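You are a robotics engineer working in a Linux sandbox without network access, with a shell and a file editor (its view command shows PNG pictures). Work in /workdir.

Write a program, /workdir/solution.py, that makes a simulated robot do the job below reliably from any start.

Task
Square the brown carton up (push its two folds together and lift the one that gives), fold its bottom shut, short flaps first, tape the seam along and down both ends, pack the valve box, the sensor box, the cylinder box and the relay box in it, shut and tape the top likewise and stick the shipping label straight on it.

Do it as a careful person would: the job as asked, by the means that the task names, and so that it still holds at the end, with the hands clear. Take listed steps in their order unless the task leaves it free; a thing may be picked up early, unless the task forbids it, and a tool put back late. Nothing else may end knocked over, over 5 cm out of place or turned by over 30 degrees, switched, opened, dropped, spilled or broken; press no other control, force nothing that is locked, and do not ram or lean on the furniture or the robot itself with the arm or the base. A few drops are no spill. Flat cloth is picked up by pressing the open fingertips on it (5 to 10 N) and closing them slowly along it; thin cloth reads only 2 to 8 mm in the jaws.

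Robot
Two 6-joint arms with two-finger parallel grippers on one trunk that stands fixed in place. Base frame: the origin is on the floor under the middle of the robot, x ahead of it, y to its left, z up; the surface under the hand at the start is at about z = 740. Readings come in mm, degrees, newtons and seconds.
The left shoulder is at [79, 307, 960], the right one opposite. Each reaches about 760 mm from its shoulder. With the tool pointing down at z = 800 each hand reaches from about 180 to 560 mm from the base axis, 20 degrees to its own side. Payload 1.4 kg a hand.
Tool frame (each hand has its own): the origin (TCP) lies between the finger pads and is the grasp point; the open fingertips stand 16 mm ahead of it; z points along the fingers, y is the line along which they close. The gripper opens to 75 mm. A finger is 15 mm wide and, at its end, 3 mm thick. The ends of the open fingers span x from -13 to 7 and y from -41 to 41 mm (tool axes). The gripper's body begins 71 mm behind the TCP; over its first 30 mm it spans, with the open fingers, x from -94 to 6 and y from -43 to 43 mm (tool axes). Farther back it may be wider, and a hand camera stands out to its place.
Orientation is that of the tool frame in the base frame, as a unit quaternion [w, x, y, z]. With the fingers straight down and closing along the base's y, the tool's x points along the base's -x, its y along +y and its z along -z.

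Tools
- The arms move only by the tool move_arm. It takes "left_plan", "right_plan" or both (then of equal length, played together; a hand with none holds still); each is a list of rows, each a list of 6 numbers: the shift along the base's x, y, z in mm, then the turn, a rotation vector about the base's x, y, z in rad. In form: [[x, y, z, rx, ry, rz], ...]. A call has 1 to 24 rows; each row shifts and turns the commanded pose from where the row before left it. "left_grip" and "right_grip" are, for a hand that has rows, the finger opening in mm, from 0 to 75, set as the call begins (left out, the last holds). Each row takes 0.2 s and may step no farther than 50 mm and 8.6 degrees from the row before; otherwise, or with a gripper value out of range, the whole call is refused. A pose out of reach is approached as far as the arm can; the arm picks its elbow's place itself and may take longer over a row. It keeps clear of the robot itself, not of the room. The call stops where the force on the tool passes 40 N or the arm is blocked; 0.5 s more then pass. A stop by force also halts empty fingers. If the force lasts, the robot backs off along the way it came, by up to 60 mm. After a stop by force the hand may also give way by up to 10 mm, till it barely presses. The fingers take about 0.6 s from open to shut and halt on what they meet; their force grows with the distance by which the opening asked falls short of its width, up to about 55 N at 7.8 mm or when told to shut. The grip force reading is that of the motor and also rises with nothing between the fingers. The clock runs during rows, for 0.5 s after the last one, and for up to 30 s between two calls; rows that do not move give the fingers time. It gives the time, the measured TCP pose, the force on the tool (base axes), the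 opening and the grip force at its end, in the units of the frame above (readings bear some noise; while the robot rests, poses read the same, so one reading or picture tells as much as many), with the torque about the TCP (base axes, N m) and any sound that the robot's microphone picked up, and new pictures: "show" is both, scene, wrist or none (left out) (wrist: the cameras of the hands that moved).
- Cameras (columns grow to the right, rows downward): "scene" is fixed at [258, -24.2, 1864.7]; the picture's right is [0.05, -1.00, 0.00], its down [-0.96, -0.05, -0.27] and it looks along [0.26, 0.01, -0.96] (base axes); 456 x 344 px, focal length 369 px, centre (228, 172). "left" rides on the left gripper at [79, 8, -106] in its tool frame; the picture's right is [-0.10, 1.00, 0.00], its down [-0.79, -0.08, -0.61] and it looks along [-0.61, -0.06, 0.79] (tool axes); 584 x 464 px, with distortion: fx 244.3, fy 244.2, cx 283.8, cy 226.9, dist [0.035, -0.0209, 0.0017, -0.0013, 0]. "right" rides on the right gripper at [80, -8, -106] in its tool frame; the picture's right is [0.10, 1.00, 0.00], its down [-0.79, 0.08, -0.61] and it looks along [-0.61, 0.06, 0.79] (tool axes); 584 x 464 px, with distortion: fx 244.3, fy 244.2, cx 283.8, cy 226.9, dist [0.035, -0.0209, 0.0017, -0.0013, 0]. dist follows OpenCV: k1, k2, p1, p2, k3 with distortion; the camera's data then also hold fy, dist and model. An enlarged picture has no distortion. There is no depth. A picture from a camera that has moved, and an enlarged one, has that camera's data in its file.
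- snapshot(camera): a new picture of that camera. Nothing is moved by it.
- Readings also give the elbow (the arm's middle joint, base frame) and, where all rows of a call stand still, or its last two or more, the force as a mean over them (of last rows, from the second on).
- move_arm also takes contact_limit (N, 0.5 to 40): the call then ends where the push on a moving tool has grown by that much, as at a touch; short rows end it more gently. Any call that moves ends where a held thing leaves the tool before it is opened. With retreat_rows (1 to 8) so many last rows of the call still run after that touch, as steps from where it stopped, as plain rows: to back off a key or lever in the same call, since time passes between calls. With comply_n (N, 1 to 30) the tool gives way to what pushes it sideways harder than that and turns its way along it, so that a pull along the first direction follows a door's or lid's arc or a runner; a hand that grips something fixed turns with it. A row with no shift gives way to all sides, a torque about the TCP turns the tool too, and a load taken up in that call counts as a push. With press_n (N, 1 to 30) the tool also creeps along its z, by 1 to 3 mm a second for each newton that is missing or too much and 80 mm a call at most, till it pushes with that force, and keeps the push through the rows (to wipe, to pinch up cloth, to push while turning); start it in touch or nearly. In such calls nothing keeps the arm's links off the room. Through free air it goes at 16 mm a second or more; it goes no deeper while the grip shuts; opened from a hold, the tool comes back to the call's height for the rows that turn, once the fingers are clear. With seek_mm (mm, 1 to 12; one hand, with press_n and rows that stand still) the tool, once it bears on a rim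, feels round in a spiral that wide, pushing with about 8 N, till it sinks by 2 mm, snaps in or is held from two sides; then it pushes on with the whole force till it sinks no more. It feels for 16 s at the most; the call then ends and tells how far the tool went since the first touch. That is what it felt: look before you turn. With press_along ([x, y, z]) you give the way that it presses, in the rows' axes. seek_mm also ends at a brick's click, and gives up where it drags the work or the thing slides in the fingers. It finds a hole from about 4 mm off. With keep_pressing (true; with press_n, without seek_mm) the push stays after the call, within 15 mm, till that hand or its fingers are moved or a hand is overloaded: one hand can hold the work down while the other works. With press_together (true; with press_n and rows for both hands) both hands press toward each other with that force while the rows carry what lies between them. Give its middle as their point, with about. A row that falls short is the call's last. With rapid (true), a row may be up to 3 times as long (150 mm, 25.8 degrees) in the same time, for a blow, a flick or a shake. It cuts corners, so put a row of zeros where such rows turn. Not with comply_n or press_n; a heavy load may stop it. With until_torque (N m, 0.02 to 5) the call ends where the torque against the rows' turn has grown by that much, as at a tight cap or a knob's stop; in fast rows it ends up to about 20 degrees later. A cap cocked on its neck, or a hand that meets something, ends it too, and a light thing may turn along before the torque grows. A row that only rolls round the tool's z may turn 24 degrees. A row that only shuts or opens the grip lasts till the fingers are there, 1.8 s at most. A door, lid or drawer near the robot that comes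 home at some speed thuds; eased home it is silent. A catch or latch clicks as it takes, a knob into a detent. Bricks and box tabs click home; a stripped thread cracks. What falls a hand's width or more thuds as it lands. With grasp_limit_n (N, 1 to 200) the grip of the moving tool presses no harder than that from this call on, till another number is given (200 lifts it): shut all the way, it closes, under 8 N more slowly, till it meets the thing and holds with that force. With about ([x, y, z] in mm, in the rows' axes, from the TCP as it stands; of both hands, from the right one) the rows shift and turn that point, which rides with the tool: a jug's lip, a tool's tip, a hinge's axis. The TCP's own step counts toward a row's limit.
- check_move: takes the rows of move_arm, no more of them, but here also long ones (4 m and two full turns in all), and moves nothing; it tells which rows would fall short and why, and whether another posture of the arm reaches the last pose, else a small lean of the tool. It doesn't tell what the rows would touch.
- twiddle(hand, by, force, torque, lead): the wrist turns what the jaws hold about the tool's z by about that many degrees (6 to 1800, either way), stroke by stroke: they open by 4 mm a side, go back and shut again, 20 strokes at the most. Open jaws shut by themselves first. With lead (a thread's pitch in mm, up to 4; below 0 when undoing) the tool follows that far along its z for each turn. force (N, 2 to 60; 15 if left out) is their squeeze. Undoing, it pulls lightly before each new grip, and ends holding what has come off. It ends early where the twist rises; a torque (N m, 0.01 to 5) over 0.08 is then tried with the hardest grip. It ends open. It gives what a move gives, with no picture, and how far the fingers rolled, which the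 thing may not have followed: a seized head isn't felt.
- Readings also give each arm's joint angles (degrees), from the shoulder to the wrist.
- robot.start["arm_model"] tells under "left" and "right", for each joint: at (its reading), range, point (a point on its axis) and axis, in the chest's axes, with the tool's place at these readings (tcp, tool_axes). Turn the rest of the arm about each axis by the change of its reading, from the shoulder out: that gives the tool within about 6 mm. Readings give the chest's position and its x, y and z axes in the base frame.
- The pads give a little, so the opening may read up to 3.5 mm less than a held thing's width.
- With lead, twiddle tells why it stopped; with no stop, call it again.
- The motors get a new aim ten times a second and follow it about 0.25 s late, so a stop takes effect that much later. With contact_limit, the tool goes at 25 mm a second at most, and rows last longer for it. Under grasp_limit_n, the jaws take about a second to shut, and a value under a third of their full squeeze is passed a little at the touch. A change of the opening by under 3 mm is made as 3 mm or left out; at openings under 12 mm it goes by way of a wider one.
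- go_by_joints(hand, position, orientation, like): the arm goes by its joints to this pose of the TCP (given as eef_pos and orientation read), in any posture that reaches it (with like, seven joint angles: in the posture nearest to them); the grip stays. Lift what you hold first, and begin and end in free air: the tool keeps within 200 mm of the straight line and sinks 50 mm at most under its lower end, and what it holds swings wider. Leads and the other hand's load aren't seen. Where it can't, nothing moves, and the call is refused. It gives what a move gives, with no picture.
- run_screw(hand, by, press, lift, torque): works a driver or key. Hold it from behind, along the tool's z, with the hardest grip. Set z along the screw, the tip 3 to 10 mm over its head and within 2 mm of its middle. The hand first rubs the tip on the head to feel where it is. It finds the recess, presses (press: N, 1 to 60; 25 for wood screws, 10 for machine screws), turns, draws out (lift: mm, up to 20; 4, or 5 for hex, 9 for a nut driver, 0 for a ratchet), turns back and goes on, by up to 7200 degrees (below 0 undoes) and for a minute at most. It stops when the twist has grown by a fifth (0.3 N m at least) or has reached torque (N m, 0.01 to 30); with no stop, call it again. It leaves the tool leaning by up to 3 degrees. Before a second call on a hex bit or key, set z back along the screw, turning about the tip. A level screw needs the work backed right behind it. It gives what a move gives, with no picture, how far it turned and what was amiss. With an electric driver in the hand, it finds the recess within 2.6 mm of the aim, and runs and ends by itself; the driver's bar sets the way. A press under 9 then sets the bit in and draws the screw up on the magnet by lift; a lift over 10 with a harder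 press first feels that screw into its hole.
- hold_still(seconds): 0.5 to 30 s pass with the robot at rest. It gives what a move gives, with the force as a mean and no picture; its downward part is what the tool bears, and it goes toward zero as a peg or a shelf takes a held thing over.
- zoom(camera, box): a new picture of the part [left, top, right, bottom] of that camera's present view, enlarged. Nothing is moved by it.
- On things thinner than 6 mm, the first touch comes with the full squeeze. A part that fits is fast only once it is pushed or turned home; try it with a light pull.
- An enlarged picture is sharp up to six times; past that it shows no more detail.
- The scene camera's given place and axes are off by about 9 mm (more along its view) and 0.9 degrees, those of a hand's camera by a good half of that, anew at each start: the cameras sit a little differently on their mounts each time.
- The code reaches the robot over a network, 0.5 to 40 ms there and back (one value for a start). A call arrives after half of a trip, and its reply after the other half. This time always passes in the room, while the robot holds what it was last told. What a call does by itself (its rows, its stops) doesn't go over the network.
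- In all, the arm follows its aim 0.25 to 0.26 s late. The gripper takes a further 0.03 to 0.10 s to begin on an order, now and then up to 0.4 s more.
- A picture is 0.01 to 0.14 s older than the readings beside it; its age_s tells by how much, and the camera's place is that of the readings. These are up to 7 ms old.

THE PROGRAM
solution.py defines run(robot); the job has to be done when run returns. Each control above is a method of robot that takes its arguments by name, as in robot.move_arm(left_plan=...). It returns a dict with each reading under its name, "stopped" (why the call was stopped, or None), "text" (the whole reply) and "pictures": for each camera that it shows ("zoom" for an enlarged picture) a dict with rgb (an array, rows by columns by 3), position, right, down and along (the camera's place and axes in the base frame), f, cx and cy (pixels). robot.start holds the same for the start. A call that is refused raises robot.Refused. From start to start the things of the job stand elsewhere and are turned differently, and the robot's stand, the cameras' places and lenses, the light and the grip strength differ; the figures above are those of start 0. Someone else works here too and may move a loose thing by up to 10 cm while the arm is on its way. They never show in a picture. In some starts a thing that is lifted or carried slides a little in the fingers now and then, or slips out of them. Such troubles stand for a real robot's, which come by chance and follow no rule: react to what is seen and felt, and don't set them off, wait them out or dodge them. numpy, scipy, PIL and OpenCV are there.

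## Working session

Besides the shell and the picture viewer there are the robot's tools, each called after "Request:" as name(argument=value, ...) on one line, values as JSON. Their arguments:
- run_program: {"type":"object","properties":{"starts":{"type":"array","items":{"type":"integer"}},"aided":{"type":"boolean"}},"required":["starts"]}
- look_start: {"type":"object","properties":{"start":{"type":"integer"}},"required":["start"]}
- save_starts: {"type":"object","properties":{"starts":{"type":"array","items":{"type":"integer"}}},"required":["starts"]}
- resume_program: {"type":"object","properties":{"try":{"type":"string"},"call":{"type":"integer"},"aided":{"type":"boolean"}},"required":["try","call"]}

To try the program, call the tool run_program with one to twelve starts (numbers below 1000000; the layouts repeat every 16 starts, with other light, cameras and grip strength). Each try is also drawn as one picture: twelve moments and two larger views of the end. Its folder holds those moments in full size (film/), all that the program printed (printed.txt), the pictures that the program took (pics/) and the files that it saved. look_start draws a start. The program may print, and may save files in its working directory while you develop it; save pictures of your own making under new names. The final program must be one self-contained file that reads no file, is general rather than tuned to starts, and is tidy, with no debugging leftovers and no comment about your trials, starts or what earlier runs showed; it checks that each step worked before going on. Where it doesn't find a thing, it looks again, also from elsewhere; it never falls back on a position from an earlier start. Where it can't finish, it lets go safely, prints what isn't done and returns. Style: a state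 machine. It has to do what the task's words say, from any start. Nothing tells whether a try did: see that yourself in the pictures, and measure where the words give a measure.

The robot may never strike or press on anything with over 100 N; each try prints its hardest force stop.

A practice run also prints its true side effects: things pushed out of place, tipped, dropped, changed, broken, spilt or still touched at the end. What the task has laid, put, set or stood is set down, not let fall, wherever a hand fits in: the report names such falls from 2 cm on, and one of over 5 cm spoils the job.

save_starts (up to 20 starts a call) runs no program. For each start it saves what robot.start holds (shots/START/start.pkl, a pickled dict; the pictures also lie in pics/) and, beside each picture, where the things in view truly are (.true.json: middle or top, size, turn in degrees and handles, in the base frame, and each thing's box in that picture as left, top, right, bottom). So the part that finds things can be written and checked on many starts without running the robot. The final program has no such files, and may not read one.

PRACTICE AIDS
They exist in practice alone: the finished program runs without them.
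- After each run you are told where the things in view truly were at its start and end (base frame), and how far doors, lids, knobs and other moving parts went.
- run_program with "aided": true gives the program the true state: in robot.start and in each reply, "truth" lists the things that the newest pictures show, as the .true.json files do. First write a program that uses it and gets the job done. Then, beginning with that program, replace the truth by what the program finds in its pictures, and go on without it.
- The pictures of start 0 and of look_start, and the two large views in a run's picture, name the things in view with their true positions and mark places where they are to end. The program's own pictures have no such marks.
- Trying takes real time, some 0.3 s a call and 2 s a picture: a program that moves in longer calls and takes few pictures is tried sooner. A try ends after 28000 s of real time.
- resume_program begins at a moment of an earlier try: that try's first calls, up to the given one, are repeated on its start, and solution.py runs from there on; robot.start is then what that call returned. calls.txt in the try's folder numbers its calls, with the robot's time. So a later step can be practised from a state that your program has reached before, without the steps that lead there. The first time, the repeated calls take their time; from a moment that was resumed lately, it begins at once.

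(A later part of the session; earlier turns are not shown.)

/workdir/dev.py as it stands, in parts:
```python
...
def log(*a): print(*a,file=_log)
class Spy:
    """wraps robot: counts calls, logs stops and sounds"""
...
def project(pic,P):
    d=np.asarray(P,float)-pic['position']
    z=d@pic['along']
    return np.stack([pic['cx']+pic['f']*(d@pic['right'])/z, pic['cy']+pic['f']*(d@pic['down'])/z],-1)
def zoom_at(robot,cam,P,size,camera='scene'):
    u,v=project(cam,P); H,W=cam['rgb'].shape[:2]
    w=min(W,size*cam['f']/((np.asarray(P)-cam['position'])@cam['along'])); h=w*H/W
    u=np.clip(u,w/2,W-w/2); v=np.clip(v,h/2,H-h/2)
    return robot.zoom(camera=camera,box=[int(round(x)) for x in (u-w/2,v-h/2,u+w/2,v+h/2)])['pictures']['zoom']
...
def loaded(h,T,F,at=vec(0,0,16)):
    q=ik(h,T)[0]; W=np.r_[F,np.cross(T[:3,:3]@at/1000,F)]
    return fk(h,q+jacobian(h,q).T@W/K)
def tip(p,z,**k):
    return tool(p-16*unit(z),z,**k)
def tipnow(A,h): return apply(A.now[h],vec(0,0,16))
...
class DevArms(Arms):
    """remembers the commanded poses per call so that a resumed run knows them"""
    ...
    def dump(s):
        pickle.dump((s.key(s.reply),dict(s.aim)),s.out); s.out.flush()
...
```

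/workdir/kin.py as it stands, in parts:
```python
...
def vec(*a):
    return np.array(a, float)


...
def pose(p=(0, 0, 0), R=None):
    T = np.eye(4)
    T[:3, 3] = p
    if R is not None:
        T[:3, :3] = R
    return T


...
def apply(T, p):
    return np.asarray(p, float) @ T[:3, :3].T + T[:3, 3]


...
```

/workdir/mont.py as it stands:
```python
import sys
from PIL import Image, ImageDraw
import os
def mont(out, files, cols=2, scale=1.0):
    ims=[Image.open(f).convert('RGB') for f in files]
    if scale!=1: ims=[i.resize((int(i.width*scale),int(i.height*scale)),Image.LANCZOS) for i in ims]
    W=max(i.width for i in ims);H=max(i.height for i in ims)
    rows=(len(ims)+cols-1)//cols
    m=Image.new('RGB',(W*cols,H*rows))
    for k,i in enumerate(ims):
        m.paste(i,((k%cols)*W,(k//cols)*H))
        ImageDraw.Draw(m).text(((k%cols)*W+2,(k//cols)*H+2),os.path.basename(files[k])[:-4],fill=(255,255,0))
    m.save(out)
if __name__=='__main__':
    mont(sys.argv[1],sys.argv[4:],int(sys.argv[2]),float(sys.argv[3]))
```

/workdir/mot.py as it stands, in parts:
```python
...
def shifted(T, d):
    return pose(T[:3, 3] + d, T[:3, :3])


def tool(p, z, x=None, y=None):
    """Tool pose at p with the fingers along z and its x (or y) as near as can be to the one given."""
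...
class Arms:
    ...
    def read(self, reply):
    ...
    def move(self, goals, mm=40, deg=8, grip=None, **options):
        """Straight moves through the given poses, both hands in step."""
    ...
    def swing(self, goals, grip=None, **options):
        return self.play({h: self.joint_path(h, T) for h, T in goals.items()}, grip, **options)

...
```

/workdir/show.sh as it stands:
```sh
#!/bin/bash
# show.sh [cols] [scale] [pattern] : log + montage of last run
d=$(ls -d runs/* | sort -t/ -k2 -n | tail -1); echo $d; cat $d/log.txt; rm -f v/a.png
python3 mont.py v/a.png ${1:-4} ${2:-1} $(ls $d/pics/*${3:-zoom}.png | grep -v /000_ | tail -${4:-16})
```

View /workdir/v/a.png

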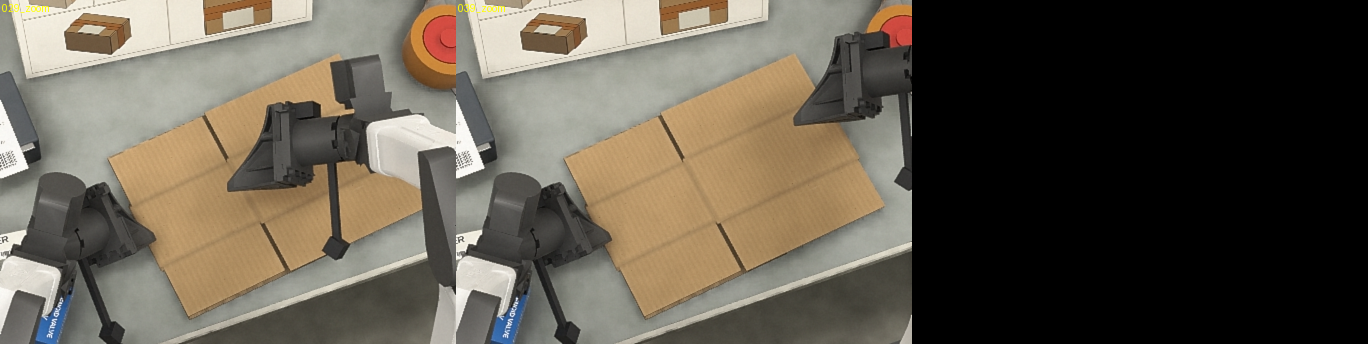

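```bash
cd /workdir; cat > exp1.py <<'E'
from dev import *
def trial(robot,A,tl,hl,tr,hr,xt=0.3):
    c=robot.truth['brown carton']; C=pose(vec(*c['centre'][:2],0),rz(np.radians(c['yaw']+90)))
    W=lambda *p: apply(C,p); D=lambda *d: C[:3,:3]@vec(*d)
    L=lambda p: tip(p,D(xt,-np.tan(np.radians(tl)),-1),y=D(0,1,0))
    R=lambda p: tip(p,D(xt,np.tan(np.radians(tr)),-1),y=D(0,1,0))
    P={'left':L,'right':R}; S={'left':-1,'right':1}
    off=np.clip(-100-c['centre'][1],-4,4)
    A.swing({'left':L(W(0,122,765)),'right':R(W(0,-272,765))},grip={'left':0,'right':0})
    A.move({'left':L(W(0,122,732)),'right':R(W(0,-272,732))},mm=6)
    z={h:tipnow(A,h)[2] for h in SIDE}
    goal={'left':W(0,122,z['left']+hl),'right':W(0,-272,z['right']+hr)}
    A.move({h:P[h](goal[h]+vec(0,0,5 if goal[h][2]>z[h] else -2)) for h in SIDE},mm=6)
    for k in range(7):
        for h in SIDE: goal[h]=goal[h]+D(0,S[h]*3+off/7,0)
        A.move({h:shifted(A.aim[h],D(0,S[h]*3+off/7,.7*(goal[h]-tipnow(A,h))[2])) for h in SIDE},mm=8)
    p={h:tipnow(A,h) for h in SIDE}
    hs=[round(p[h][2]-z[h],1) for h in SIDE]
    res=[]
    for f,dz in ((7,0),(7,15),(10,15),(13,15),(16,15),(20,15),(24,15)):
        if not A.move({'left':loaded('left',L(p['left']),D(0,-f,-3)),'right':loaded('right',R(p['right']+vec(0,0,dz)),D(0,f,0))},mm=15,deg=5): res.append('stop'); break
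        lw=robot.truth['brown carton left wall']['now']
        d=(tipnow(A,'left')-tipnow(A,'right'))@D(0,1,0)
        res.append(f"{f}:{lw}/{tipnow(A,'right')[2]-p['right'][2]:.0f}")
        if lw>3.2: res.append('OPEN'); break
        if d<350: res.append('slip'); break
    log(f'tl {tl} hl {hl} tr {tr} hr {hr} xt {xt}',[float(x) for x in hs],*res[-3:])
    A.move({'left':loaded('left',L(p['left']),D(0,-5,-3)),'right':loaded('right',R(p['right']),D(0,5,-2))},mm=25,deg=8)
    A.move({h:[P[h](p[h]-S[h]*D(0,10,0)+vec(0,0,2)),P[h](p[h]-S[h]*D(0,12,0)+vec(0,0,25))] for h in SIDE},mm=12,deg=8)
    if robot.truth['brown carton left wall']['now']>2.1: log('rest',robot.truth['brown carton left wall']['now'])
E
cat > solution.py <<'E'
import sys; sys.path.insert(0,'/workdir')
from exp1 import *
def run(robot):
    robot=Spy(robot); A=DevArms(robot)
    for tl,hl in ((27,0),(12,0),(0,0),(40,0)):
        for tr,hr in ((-8,3),(5,3),(15,3),(15,5),(15,7),(28,5),(28,7)):
            trial(robot,A,tl,hl,tr,hr,.25)
E
```

```text
(no output)
```

Request:
run_program(starts=[5], aided=true)

```text
start 5: the program crashed; ended at 345 s after 352 calls; force stops 0; side effects: pk gun was pushed out of place; picture: runs/015_start5/film.png
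truly, at the start (base frame, mm): brown carton middle [420.0, -105.0, 742.0], turned -90.0 degrees; valve box middle [462.0, 112.0, 758.0], turned 30.0 degrees; brown carton inside top [375.0, -105.0, 818.0], turned -90.0 degrees; sensor box middle [295.0, 196.0, 754.0], turned 174.0 degrees; cylinder box middle [303.0, 260.0, 756.0], turned 0.0 degrees; relay box middle [389.0, 335.0, 757.0], turned -121.0 degrees; shipping label middle [565.0, 110.0, 815.0], turned -90.0 degrees; brown carton left bottom flap middle [335.0, -70.0, 748.0], turned to 0.0 degrees (shut 90.0, open 0.0); brown carton front bottom flap middle [331.0, -105.0, 742.0], turned to 0.0 degrees (shut 90.0, open 0.0); brown carton left wall middle [420.0, -70.0, 748.0], turned to 2.0 degrees (shut 90.0, open 0.0); brown carton back bottom flap middle [331.0, -255.0, 751.0], turned to 0.0 degrees (shut 90.0, open 0.0); brown carton left top flap middle [505.0, -70.0, 748.0], turned to 0.0 degrees (shut 90.0, open 0.0); brown carton front top flap middle [509.0, -105.0, 742.0], turned to 0.0 degrees (shut 90.0, open 0.0); brown carton back wall middle [420.0, -255.0, 751.0], turned to 178.0 degrees (shut 90.0, open 0.0); label feeder middle [596.0, 110.0, 777.0], turned -90.0 degrees; brown carton back top flap middle [509.0, -255.0, 751.0], turned to 0.0 degrees (shut 90.0, open 0.0)
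truly, at the end (base frame, mm): brown carton middle [423.0, -81.0, 742.0], turned -98.0 degrees; valve box middle [462.0, 112.0, 758.0], turned 30.0 degrees; brown carton inside top [379.0, -75.0, 818.0], turned -98.0 degrees; sensor box middle [295.0, 196.0, 754.0], turned 174.0 degrees; cylinder box middle [303.0, 260.0, 756.0], turned 0.0 degrees; relay box middle [389.0, 335.0, 757.0], turned -121.0 degrees; shipping label middle [565.0, 110.0, 815.0], turned -90.0 degrees; brown carton right wall middle [398.0, -264.0, 744.0], turned to 2.0 degrees (shut 90.0, open 0.0); brown carton right bottom flap middle [314.0, -252.0, 744.0], turned to 0.1 degrees (shut 90.0, open 0.0); brown carton left top flap middle [512.0, -57.0, 748.0], turned to 0.0 degrees (shut 90.0, open 0.0); brown carton back wall middle [403.0, -229.0, 751.0], turned to 178.0 degrees (shut 90.0, open 0.0); brown carton left wall middle [428.0, -46.0, 748.0], turned to 2.0 degrees (shut 90.0, open 0.0); brown carton front top flap middle [511.0, -93.0, 742.0], turned to 0.0 degrees (shut 90.0, open 0.0); brown carton back bottom flap middle [315.0, -217.0, 751.0], turned to 0.3 degrees (shut 90.0, open 0.0); brown carton back top flap middle [491.0, -241.0, 751.0], turned to 0.1 degrees (shut 90.0, open 0.0); label feeder middle [596.0, 110.0, 777.0], turned -90.0 degrees
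truly, parts that move: brown carton left bottom flap turns from 90 (shut) to 0 (open) degrees: 0 at the start, 0 to 0 on the way, 0 at the end; brown carton front bottom flap turns from 90 (shut) to 0 (open) degrees: 0 at the start, 0 to 0.2 on the way, 0.1 at the end; brown carton left wall turns from 90 (shut) to 0 (open) degrees: 2 at the start, 2 to 7.1 on the way, 2 at the end; brown carton back bottom flap turns from 90 (shut) to 0 (open) degrees: 0 at the start, 0 to 0.4 on the way, 0.3 at the end; brown carton left top flap turns from 90 (shut) to 0 (open) degrees: 0 at the start, 0 to 0 on the way, 0 at the end; brown carton front top flap turns from 90 (shut) to 0 (open) degrees: 0 at the start, 0 to 0 on the way, 0 at the end; brown carton back wall turns from 90 (shut) to 0 (open) degrees: 178 at the start, 172.9 to 178 on the way, 178 at the end; brown carton back top flap turns from 90 (shut) to 0 (open) degrees: 0 at the start, 0 to 0.1 on the way, 0.1 at the end
Traceback (most recent call last):
  File "solution.py", line 7, in run
    trial(robot,A,tl,hl,tr,hr,.25)
    ~~~~~^^^^^^^^^^^^^^^^^^^^^^^^^
  File "/workdir/exp1.py", line 10, in trial
    A.move({'left':L(W(0,122,732)),'right':R(W(0,-272,732))},mm=6)
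    ~~~~~~^^^^^^^^^^^^^^^^^^^^^^^^^^^^^^^^^^^^^^^^^^^^^^^^^^^^^^^^
  File "/workdir/mot.py", line 76, in move
    return self.play(paths, grip, **options)
           ~~~~~~~~~^^^^^^^^^^^^^^^^^^^^^^^^
  File "/workdir/dev.py", line 68, in play
    ok=Arms.play(s,*a,**k); s.dump(); return ok
  File "/workdir/mot.py", line 56, in play
    self.read(self.robot.move_arm(**call))
              ~~~~~~~~~~~~~~~~~~~^^^^^^^^
  File "/workdir/dev.py", line 17, in g
    r=f(**k); s.n+=1; s.take(r)
Refused: row 1 steps farther than a row can; nothing moved
```

```bash
cd /workdir; cat $(ls -d runs/* | tail -1)/log.txt
```

```text
tl 27 hl 0 tr -8 hr 3 xt 0.25 [0.2, 4.5] 16:2.0/8 20:5.9/9 OPEN
tl 27 hl 0 tr 5 hr 3 xt 0.25 [0.6, 2.9] 20:2.0/11 24:7.1/13 OPEN
tl 27 hl 0 tr 15 hr 3 xt 0.25 [0.3, 3.8] 16:2.0/10 20:6.5/11 OPEN
tl 27 hl 0 tr 15 hr 5 xt 0.25 [0.4, 4.9] 10:2.0/10 13:6.2/11 OPEN
tl 27 hl 0 tr 15 hr 7 xt 0.25 [0.4, 7.2] 10:2.0/10 13:6.1/10 OPEN
tl 27 hl 0 tr 28 hr 5 xt 0.25 [0.3, 5.1] 10:2.0/10 13:5.8/11 OPEN
tl 27 hl 0 tr 28 hr 7 xt 0.25 [0.3, 6.8] 7:2.0/1 7:2.0/13 slip
tl 12 hl 0 tr -8 hr 3 xt 0.25 [0.3, 4.2] 16:2.0/9 20:2.0/9 24:2.0/9
   [152] move_arm: stopped in row 2 (left hand): the arm was blocked (hand on something outside); the commanded pose is now the measured one
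tl 12 hl 0 tr 5 hr 3 xt 0.25 [0.2, 2.9] 13:2.0/10 16:2.0/11 stop
tl 12 hl 0 tr 15 hr 3 xt 0.25 [0.3, 4.0] 7:2.0/1 slip
tl 12 hl 0 tr 15 hr 5 xt 0.25 [0.5, 5.0] 7:2.0/-2 slip
tl 12 hl 0 tr 15 hr 7 xt 0.25 [0.2, 7.2] 7:2.0/-2 slip
tl 12 hl 0 tr 28 hr 5 xt 0.25 [0.2, 4.6] 7:2.0/3 slip
   [207] move_arm: right hand out of reach, approached as far as the arm can: row 2 (row 2: joint 4 at its end (1 is at the shoulder); short by 25.0 mm and 2.0 degrees)
   [208] move_arm: right hand out of reach, approached as far as the arm can: row 3 (row 3: joint 4 at its end (1 is at the shoulder); short by 8.0 mm and 0.0 degrees)
   [209] move_arm: right hand out of reach, approached as far as the arm can: row 1 (row 1: joint 4 at its end (1 is at the shoulder); short by 4.0 mm and 0.0 degrees)
tl 12 hl 0 tr 28 hr 7 xt 0.25 [0.7, 7.0] 7:2.0/3 slip
   [221] move_arm: left hand out of reach, approached as far as the arm can: row 3 (row 3: the arm can't take that pose from this posture; short by 4.0 mm and 0.0 degrees)
   [222] move_arm: left hand out of reach, approached as far as the arm can: row 5 (row 5: the arm can't take that pose from this posture; short by 3.0 mm and 0.0 degrees)
   [224] move_arm: left hand out of reach, approached as far as the arm can: row 1 (row 1: the arm can't take that pose from this posture; short by 5.0 mm and 0.0 degrees)
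   [226] move_arm: left hand out of reach, approached as far as the arm can: row 1 (row 1: the arm can't take that pose from this posture; short by 5.0 mm and 0.0 degrees)
   [228] move_arm: left hand out of reach, approached as far as the arm can: row 1 (row 1: the arm can't take that pose from this posture; short by 7.0 mm and 0.0 degrees)
tl 0 hl 0 tr -8 hr 3 xt 0.25 [-3.3, 3.2] 7:2.0/-3 slip
   [232] move_arm: left hand out of reach, approached as far as the arm can: row 4 (row 4: the arm can't take that pose from this posture; short by 5.0 mm and 2.0 degrees)
   [234] move_arm: left hand out of reach, approached as far as the arm can: row 2 (row 2: the arm can't take that pose from this posture; short by 6.0 mm and 0.0 degrees)
   [235] move_arm: left hand out of reach, approached as far as the arm can: row 1 (row 1: the arm can't take that pose from this posture; short by 5.0 mm and 0.0 degrees)
   [237] move_arm: left hand out of reach, approached as far as the arm can: row 1 (row 1: the arm can't take that pose from this posture; short by 5.0 mm and 0.0 degrees)
   [239] move_arm: left hand out of reach, approached as far as the arm can: row 1 (row 1: the arm can't take that pose from this posture; short by 5.0 mm and 0.0 degrees)
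   [241] move_arm: left hand out of reach, approached as far as the arm can: row 1 (row 1: the arm can't take that pose from this posture; short by 3.0 mm and 0.0 degrees)
tl 0 hl 0 tr 5 hr 3 xt 0.25 [0.1, 3.2] 7:2.0/-9 slip
tl 0 hl 0 tr 15 hr 3 xt 0.25 [-1.1, 1.5] 7:2.0/-1 slip
tl 0 hl 0 tr 15 hr 5 xt 0.25 [0.3, 5.8] 7:2.0/-5 slip
   [272] move_arm: stopped in row 3 (left hand): the arm was blocked; the commanded pose is now the measured one
   [273] move_arm: left hand out of reach, approached as far as the arm can: row 1 (row 1: joint 3 at its end (1 is at the shoulder); short by 5.0 mm and 0.0 degrees)
   [274] move_arm: left hand out of reach, approached as far as the arm can: row 2 (row 2: joint 3 at its end (1 is at the shoulder); short by 7.0 mm and 1.0 degrees)
   [277] move_arm: left hand out of reach, approached as far as the arm can: row 1 (row 1: the arm can't take that pose from this posture; short by 4.0 mm and 0.0 degrees)
   [279] move_arm: left hand out of reach, approached as far as the arm can: row 1 (row 1: the arm can't take that pose from this posture; short by 4.0 mm and 0.0 degrees)
   [281] move_arm: left hand out of reach, approached as far as the arm can: row 1 (row 1: the arm can't take that pose from this posture; short by 5.0 mm and 0.0 degrees)
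tl 0 hl 0 tr 15 hr 7 xt 0.25 [-0.0, 7.5] 7:2.0/-5 slip
   [285] move_arm: stopped in row 3 (left hand): the arm was blocked; the commanded pose is now the measured one
   [286] move_arm: left hand out of reach, approached as far as the arm can: row 1 (row 1: joint 3 at its end (1 is at the shoulder); short by 4.0 mm and 0.0 degrees)
   [287] move_arm: left hand out of reach, approached as far as the arm can: row 2 (row 2: joint 3 at its end (1 is at the shoulder); short by 7.0 mm and 0.0 degrees)
   [290] move_arm: left hand out of reach, approached as far as the arm can: row 1 (row 1: the arm can't take that pose from this posture; short by 6.0 mm and 0.0 degrees)
   [292] move_arm: left hand out of reach, approached as far as the arm can: row 1 (row 1: the arm can't take that pose from this posture; short by 6.0 mm and 0.0 degrees)
   [294] move_arm: left hand out of reach, approached as far as the arm can: row 1 (row 1: the arm can't take that pose from this posture; short by 5.0 mm and 0.0 degrees)
tl 0 hl 0 tr 28 hr 5 xt 0.25 [2.2, 4.7] 7:2.0/-1 slip
   [298] move_arm: stopped in row 3 (left hand): the arm was blocked; the commanded pose is now the measured one
   [299] move_arm: left hand out of reach, approached as far as the arm can: row 1 (row 1: joint 3 at its end (1 is at the shoulder); short by 5.0 mm and 0.0 degrees)
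   [300] move_arm: left hand out of reach, approached as far as the arm can: row 1 (row 1: joint 3 at its end (1 is at the shoulder); short by 4.0 mm and 0.0 degrees)
   [302] move_arm: left hand out of reach, approached as far as the arm can: row 1 (row 1: the arm can't take that pose from this posture; short by 6.0 mm and 0.0 degrees)
   [304] move_arm: left hand out of reach, approached as far as the arm can: row 1 (row 1: the arm can't take that pose from this posture; short by 5.0 mm and 0.0 degrees)
   [306] move_arm: left hand out of reach, approached as far as the arm can: row 1 (row 1: the arm can't take that pose from this posture; short by 5.0 mm and 0.0 degrees)
tl 0 hl 0 tr 28 hr 7 xt 0.25 [-0.9, 7.4] 7:2.0/-5 slip
tl 40 hl 0 tr -8 hr 3 xt 0.25 [4.1, 2.7] 7:2.0/-1 slip
   [324] move_arm: stopped in row 2 (left hand): the arm was blocked; the commanded pose is now the measured one
   [325] move_arm: left hand out of reach, approached as far as the arm can: row 1 (row 1: joint 3 at its end (1 is at the shoulder); short by 5.0 mm and 1.0 degrees)
   [326] move_arm: left hand out of reach, approached as far as the arm can: row 1 (row 1: joint 3 at its end (1 is at the shoulder); short by 6.0 mm and 1.0 degrees)
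   [332] move_arm: left hand out of reach, approached as far as the arm can: row 1 (row 1: the arm can't take that pose from this posture; short by 4.0 mm and 0.0 degrees)
tl 40 hl 0 tr 5 hr 3 xt 0.25 [0.0, 3.2] 7:2.0/-6 slip
   [337] move_arm: stopped in row 2 (left hand): the arm was blocked; the commanded pose is now the measured one
   [338] move_arm: left hand out of reach, approached as far as the arm can: row 1 (row 1: joint 3 at its end (1 is at the shoulder); short by 5.0 mm and 1.0 degrees)
   [339] move_arm: left hand out of reach, approached as far as the arm can: row 1 (row 1: joint 3 at its end (1 is at the shoulder); short by 6.0 mm and 1.0 degrees)
   [345] move_arm: left hand out of reach, approached as far as the arm can: row 1 (row 1: the arm can't take that pose from this posture; short by 5.0 mm and 0.0 degrees)
tl 40 hl 0 tr 15 hr 3 xt 0.25 [2.0, 4.6] 7:2.0/-4 slip
   [350] move_arm: stopped in row 3 (left hand): the arm was blocked; the commanded pose is now the measured one
   [351] move_arm: left hand out of reach, approached as far as the arm can: row 1 (row 1: joint 3 at its end (1 is at the shoulder); short by 5.0 mm and 0.0 degrees)
```

```bash
cd /workdir
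cat > solution.py <<'E'
import sys; sys.path.insert(0,'/workdir')
from dev import *
def run(robot):
    robot=Spy(robot); A=DevArms(robot); cam=robot.start['pictures']['scene']
    A.swing({'right':tool(vec(330,-150,1250),vec(1,.6,0),x=vec(0,0,-1))})
    robot.snapshot(camera='scene')
    T=robot.truth; log(T['red tape gun'],T['label feeder'])
    G=vec(*T['red tape gun']['centre'])
    pics={}
    pics['gun']=zoom_at(robot,cam,G,420)
    pics['carton']=zoom_at(robot,cam,vec(457,-290,750),480)
    pics['label']=zoom_at(robot,cam,vec(*T['shipping label']['centre']),260)
    pickle.dump((pics,T),open('pics.pkl','wb'))
E
cat > rect.py <<'E'
import pickle,cv2,glob,sys
from kin import *
def project(pic,P):
    d=np.asarray(P,float)-pic['position']; z=d@pic['along']
    return np.stack([pic['cx']+pic['f']*(d@pic['right'])/z, pic['cy']+pic['f']*(d@pic['down'])/z],-1)
def rect(pic,F,xr,yr,s=2.5,grid=20):
    xs=np.arange(xr[0],xr[1],1/s); ys=np.arange(yr[1],yr[0],-1/s)
    X,Y=np.meshgrid(xs,ys); uv=project(pic,apply(F,np.stack([X,Y,0*X],-1))).astype(np.float32)
    im=cv2.remap(np.ascontiguousarray(pic['rgb'][...,::-1]),uv[...,0],uv[...,1],cv2.INTER_CUBIC)
    o=im.copy()
    for x in range(int(np.ceil(xr[0]/grid))*grid,xr[1],grid):
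        c=int((x-xr[0])*s); cv2.line(o,(c,0),(c,len(ys)),(255,255,0),1); cv2.putText(im,str(x),(c-10,10),0,.35,(0,255,255))
    for y in range(int(np.ceil(yr[0]/grid))*grid,yr[1],grid):
        r=int((yr[1]-y)*s); cv2.line(o,(0,r),(len(xs),r),(255,255,0),1); cv2.putText(im,str(y),(0,r),0,.35,(0,255,255))
    return cv2.addWeighted(im,.75,o,.25,0)
E
```

```text
(no output)
```

Request:
run_program(starts=[15], aided=true)

```text
start 15: the program crashed; ended at 3 s after 2 calls; force stops 0; side effects: none; picture: runs/016_start15/film.png
truly, at the start (base frame, mm): brown carton middle [446.0, -217.0, 742.0], turned -82.0 degrees; valve box middle [375.0, 65.0, 758.0], turned 145.0 degrees; brown carton inside top [402.0, -224.0, 818.0], turned -82.0 degrees; sensor box middle [361.0, 217.0, 754.0], turned 71.0 degrees; cylinder box middle [480.0, 123.0, 756.0], turned -97.0 degrees; relay box middle [654.0, 272.0, 757.0], turned -132.0 degrees; shipping label middle [605.0, 66.0, 815.0], turned -87.0 degrees; brown carton left bottom flap middle [357.0, -195.0, 748.0], turned to 0.0 degrees (shut 90.0, open 0.0); brown carton front bottom flap middle [359.0, -230.0, 742.0], turned to 0.0 degrees (shut 90.0, open 0.0); brown carton left wall middle [441.0, -182.0, 748.0], turned to 2.0 degrees (shut 90.0, open 0.0); brown carton left top flap middle [525.0, -170.0, 748.0], turned to 0.0 degrees (shut 90.0, open 0.0); brown carton front top flap middle [534.0, -204.0, 742.0], turned to 0.0 degrees (shut 90.0, open 0.0); brown carton back bottom flap middle [381.0, -378.0, 751.0], turned to 0.0 degrees (shut 90.0, open 0.0); brown carton back wall middle [468.0, -365.0, 751.0], turned to 178.0 degrees (shut 90.0, open 0.0); brown carton back top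 flap middle [556.0, -352.0, 751.0], turned to 0.0 degrees (shut 90.0, open 0.0); label feeder middle [636.0, 68.0, 777.0], turned -87.0 degrees
truly, at the end (base frame, mm): brown carton middle [446.0, -217.0, 742.0], turned -82.0 degrees; valve box middle [375.0, 65.0, 758.0], turned 145.0 degrees; brown carton inside top [402.0, -224.0, 818.0], turned -82.0 degrees; sensor box middle [361.0, 217.0, 754.0], turned 71.0 degrees; cylinder box middle [480.0, 123.0, 756.0], turned -97.0 degrees; relay box middle [654.0, 272.0, 757.0], turned -132.0 degrees; shipping label middle [605.0, 66.0, 815.0], turned -87.0 degrees; red scrap tray middle [520.0, 750.0, 752.0], turned -90.0 degrees
truly, parts that move: brown carton left bottom flap turns from 90 (shut) to 0 (open) degrees: 0 at the start, 0 to 0 on the way, 0 at the end; brown carton front bottom flap turns from 90 (shut) to 0 (open) degrees: 0 at the start, 0 to 0 on the way, 0 at the end; brown carton left wall turns from 90 (shut) to 0 (open) degrees: 2 at the start, 2 to 2 on the way, 2 at the end; brown carton left top flap turns from 90 (shut) to 0 (open) degrees: 0 at the start, 0 to 0 on the way, 0 at the end; brown carton front top flap turns from 90 (shut) to 0 (open) degrees: 0 at the start, 0 to 0 on the way, 0 at the end; brown carton back bottom flap turns from 90 (shut) to 0 (open) degrees: 0 at the start, 0 to 0 on the way, 0 at the end; brown carton back wall turns from 90 (shut) to 0 (open) degrees: 178 at the start, 178 to 178 on the way, 178 at the end; brown carton back top flap turns from 90 (shut) to 0 (open) degrees: 0 at the start, 0 to 0 on the way, 0 at the end
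Traceback (most recent call last):
  File "solution.py", line 7, in run
    T=robot.truth; log(T['red tape gun'],T['label feeder'])
                       ~^^^^^^^^^^^^^^^^
KeyError: 'red tape gun'
```

```bash
cd /workdir; cat $(ls -d runs/* | tail -1)/log.txt; cat > t.py <<'E'
from rect import *
import json
pics,T=pickle.load(open(sorted(glob.glob('runs/*/pics.pkl'))[-1],'rb'))
g=T['red tape gun']; 
a=rect(pics['gun'],pose(vec(*g['centre'][:2],794),rz(np.radians(g['yaw']))),(-190,190),(-90,90))
b=rect(pics['gun'],pose(vec(*g['centre'][:2],742),rz(np.radians(g['yaw']))),(-190,190),(-90,90))
g=T['brown carton']
c=rect(pics['carton'],pose(vec(*g['centre'][:2],752),rz(np.radians(g['yaw']))),(-140,290),(-170,190),s=2.5)
cv2.imwrite('v/a.png',np.hstack([np.vstack([a,b]),c]))
E
python3 t.py
```

```text
   [2] snapshot: takenTraceback (most recent call last):
  File "/workdir/t.py", line 3, in <module>
    pics,T=pickle.load(open(sorted(glob.glob('runs/*/pics.pkl'))[-1],'rb'))
                            ~~~~~~~~~~~~~~~~~~~~~~~~~~~~~~~~~~~~^^^^
IndexError: list index out of range
```

View /workdir/v/a.png

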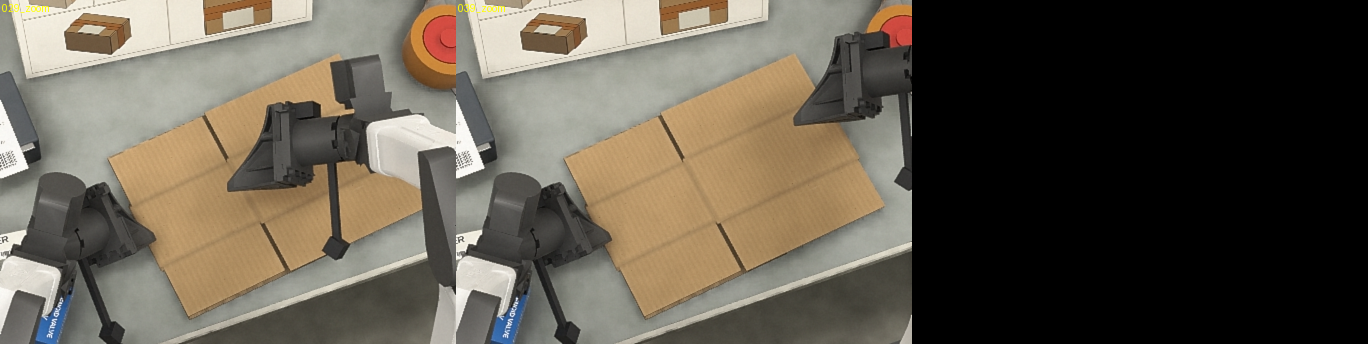

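```bash
cd /workdir; python3 - <<'E'
s=open('solution.py').read()
s=s.replace("    A.swing({'right':tool(vec(330","    A.swing({'right':tool(vec(450,-600,950),vec(.5,-.4,-1),x=vec(-1,0,0))},show='both')\n    A.swing({'right':tool(vec(330")
s=s.replace("vec(330,-150,1250),vec(1,.6,0)","vec(150,-700,1100),vec(.2,-1,-1)")
open('solution.py','w').write(s)
E
```

```text
(no output)
```

Request:
run_program(starts=[15], aided=true)

```text
start 15: the program ran to its end; ended at 5 s after 6 calls; force stops 0; side effects: none; picture: runs/017_start15/film.png
truly, at the start (base frame, mm): brown carton middle [446.0, -217.0, 742.0], turned -82.0 degrees; valve box middle [375.0, 65.0, 758.0], turned 145.0 degrees; brown carton inside top [402.0, -224.0, 818.0], turned -82.0 degrees; sensor box middle [361.0, 217.0, 754.0], turned 71.0 degrees; cylinder box middle [480.0, 123.0, 756.0], turned -97.0 degrees; relay box middle [654.0, 272.0, 757.0], turned -132.0 degrees; shipping label middle [605.0, 66.0, 815.0], turned -87.0 degrees; brown carton left bottom flap middle [357.0, -195.0, 748.0], turned to 0.0 degrees (shut 90.0, open 0.0); brown carton front bottom flap middle [359.0, -230.0, 742.0], turned to 0.0 degrees (shut 90.0, open 0.0); brown carton left wall middle [441.0, -182.0, 748.0], turned to 2.0 degrees (shut 90.0, open 0.0); brown carton left top flap middle [525.0, -170.0, 748.0], turned to 0.0 degrees (shut 90.0, open 0.0); brown carton front top flap middle [534.0, -204.0, 742.0], turned to 0.0 degrees (shut 90.0, open 0.0); brown carton back bottom flap middle [381.0, -378.0, 751.0], turned to 0.0 degrees (shut 90.0, open 0.0); brown carton back wall middle [468.0, -365.0, 751.0], turned to 178.0 degrees (shut 90.0, open 0.0); brown carton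 back top flap middle [556.0, -352.0, 751.0], turned to 0.0 degrees (shut 90.0, open 0.0); label feeder middle [636.0, 68.0, 777.0], turned -87.0 degrees
truly, at the end (base frame, mm): brown carton middle [446.0, -217.0, 742.0], turned -82.0 degrees; valve box middle [375.0, 65.0, 758.0], turned 145.0 degrees; brown carton inside top [402.0, -224.0, 818.0], turned -82.0 degrees; sensor box middle [361.0, 217.0, 754.0], turned 71.0 degrees; cylinder box middle [480.0, 123.0, 756.0], turned -97.0 degrees; relay box middle [654.0, 272.0, 757.0], turned -132.0 degrees; shipping label middle [605.0, 66.0, 815.0], turned -87.0 degrees; red scrap tray middle [520.0, 750.0, 752.0], turned -90.0 degrees
truly, parts that move: brown carton left bottom flap turns from 90 (shut) to 0 (open) degrees: 0 at the start, 0 to 0 on the way, 0 at the end; brown carton front bottom flap turns from 90 (shut) to 0 (open) degrees: 0 at the start, 0 to 0 on the way, 0 at the end; brown carton left wall turns from 90 (shut) to 0 (open) degrees: 2 at the start, 2 to 2 on the way, 2 at the end; brown carton left top flap turns from 90 (shut) to 0 (open) degrees: 0 at the start, 0 to 0 on the way, 0 at the end; brown carton front top flap turns from 90 (shut) to 0 (open) degrees: 0 at the start, 0 to 0 on the way, 0 at the end; brown carton back bottom flap turns from 90 (shut) to 0 (open) degrees: 0 at the start, 0 to 0 on the way, 0 at the end; brown carton back wall turns from 90 (shut) to 0 (open) degrees: 178 at the start, 178 to 178 on the way, 178 at the end; brown carton back top flap turns from 90 (shut) to 0 (open) degrees: 0 at the start, 0 to 0 on the way, 0 at the end
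```

```bash
cd /workdir; rm v/a.png; cat $(ls -d runs/* | tail -1)/log.txt; python3 t.py
```

```text
   [3] snapshot: taken
{'name': 'red tape gun', 'centre': [519.0, -596.0, 769.0], 'size': [307.0, 125.0, 58.0], 'yaw': 10.0, 'tilt': 0, 'foot_top_z': [740.0, 798.0], 'handles': [[430.0, -629.0, 769.0]]} {'name': 'label feeder', 'centre': [636.0, 68.0, 777.0], 'size': [120.0, 118.0, 75.0], 'yaw': -87.0, 'tilt': 0, 'foot_top_z': [740.0, 815.0]}
```

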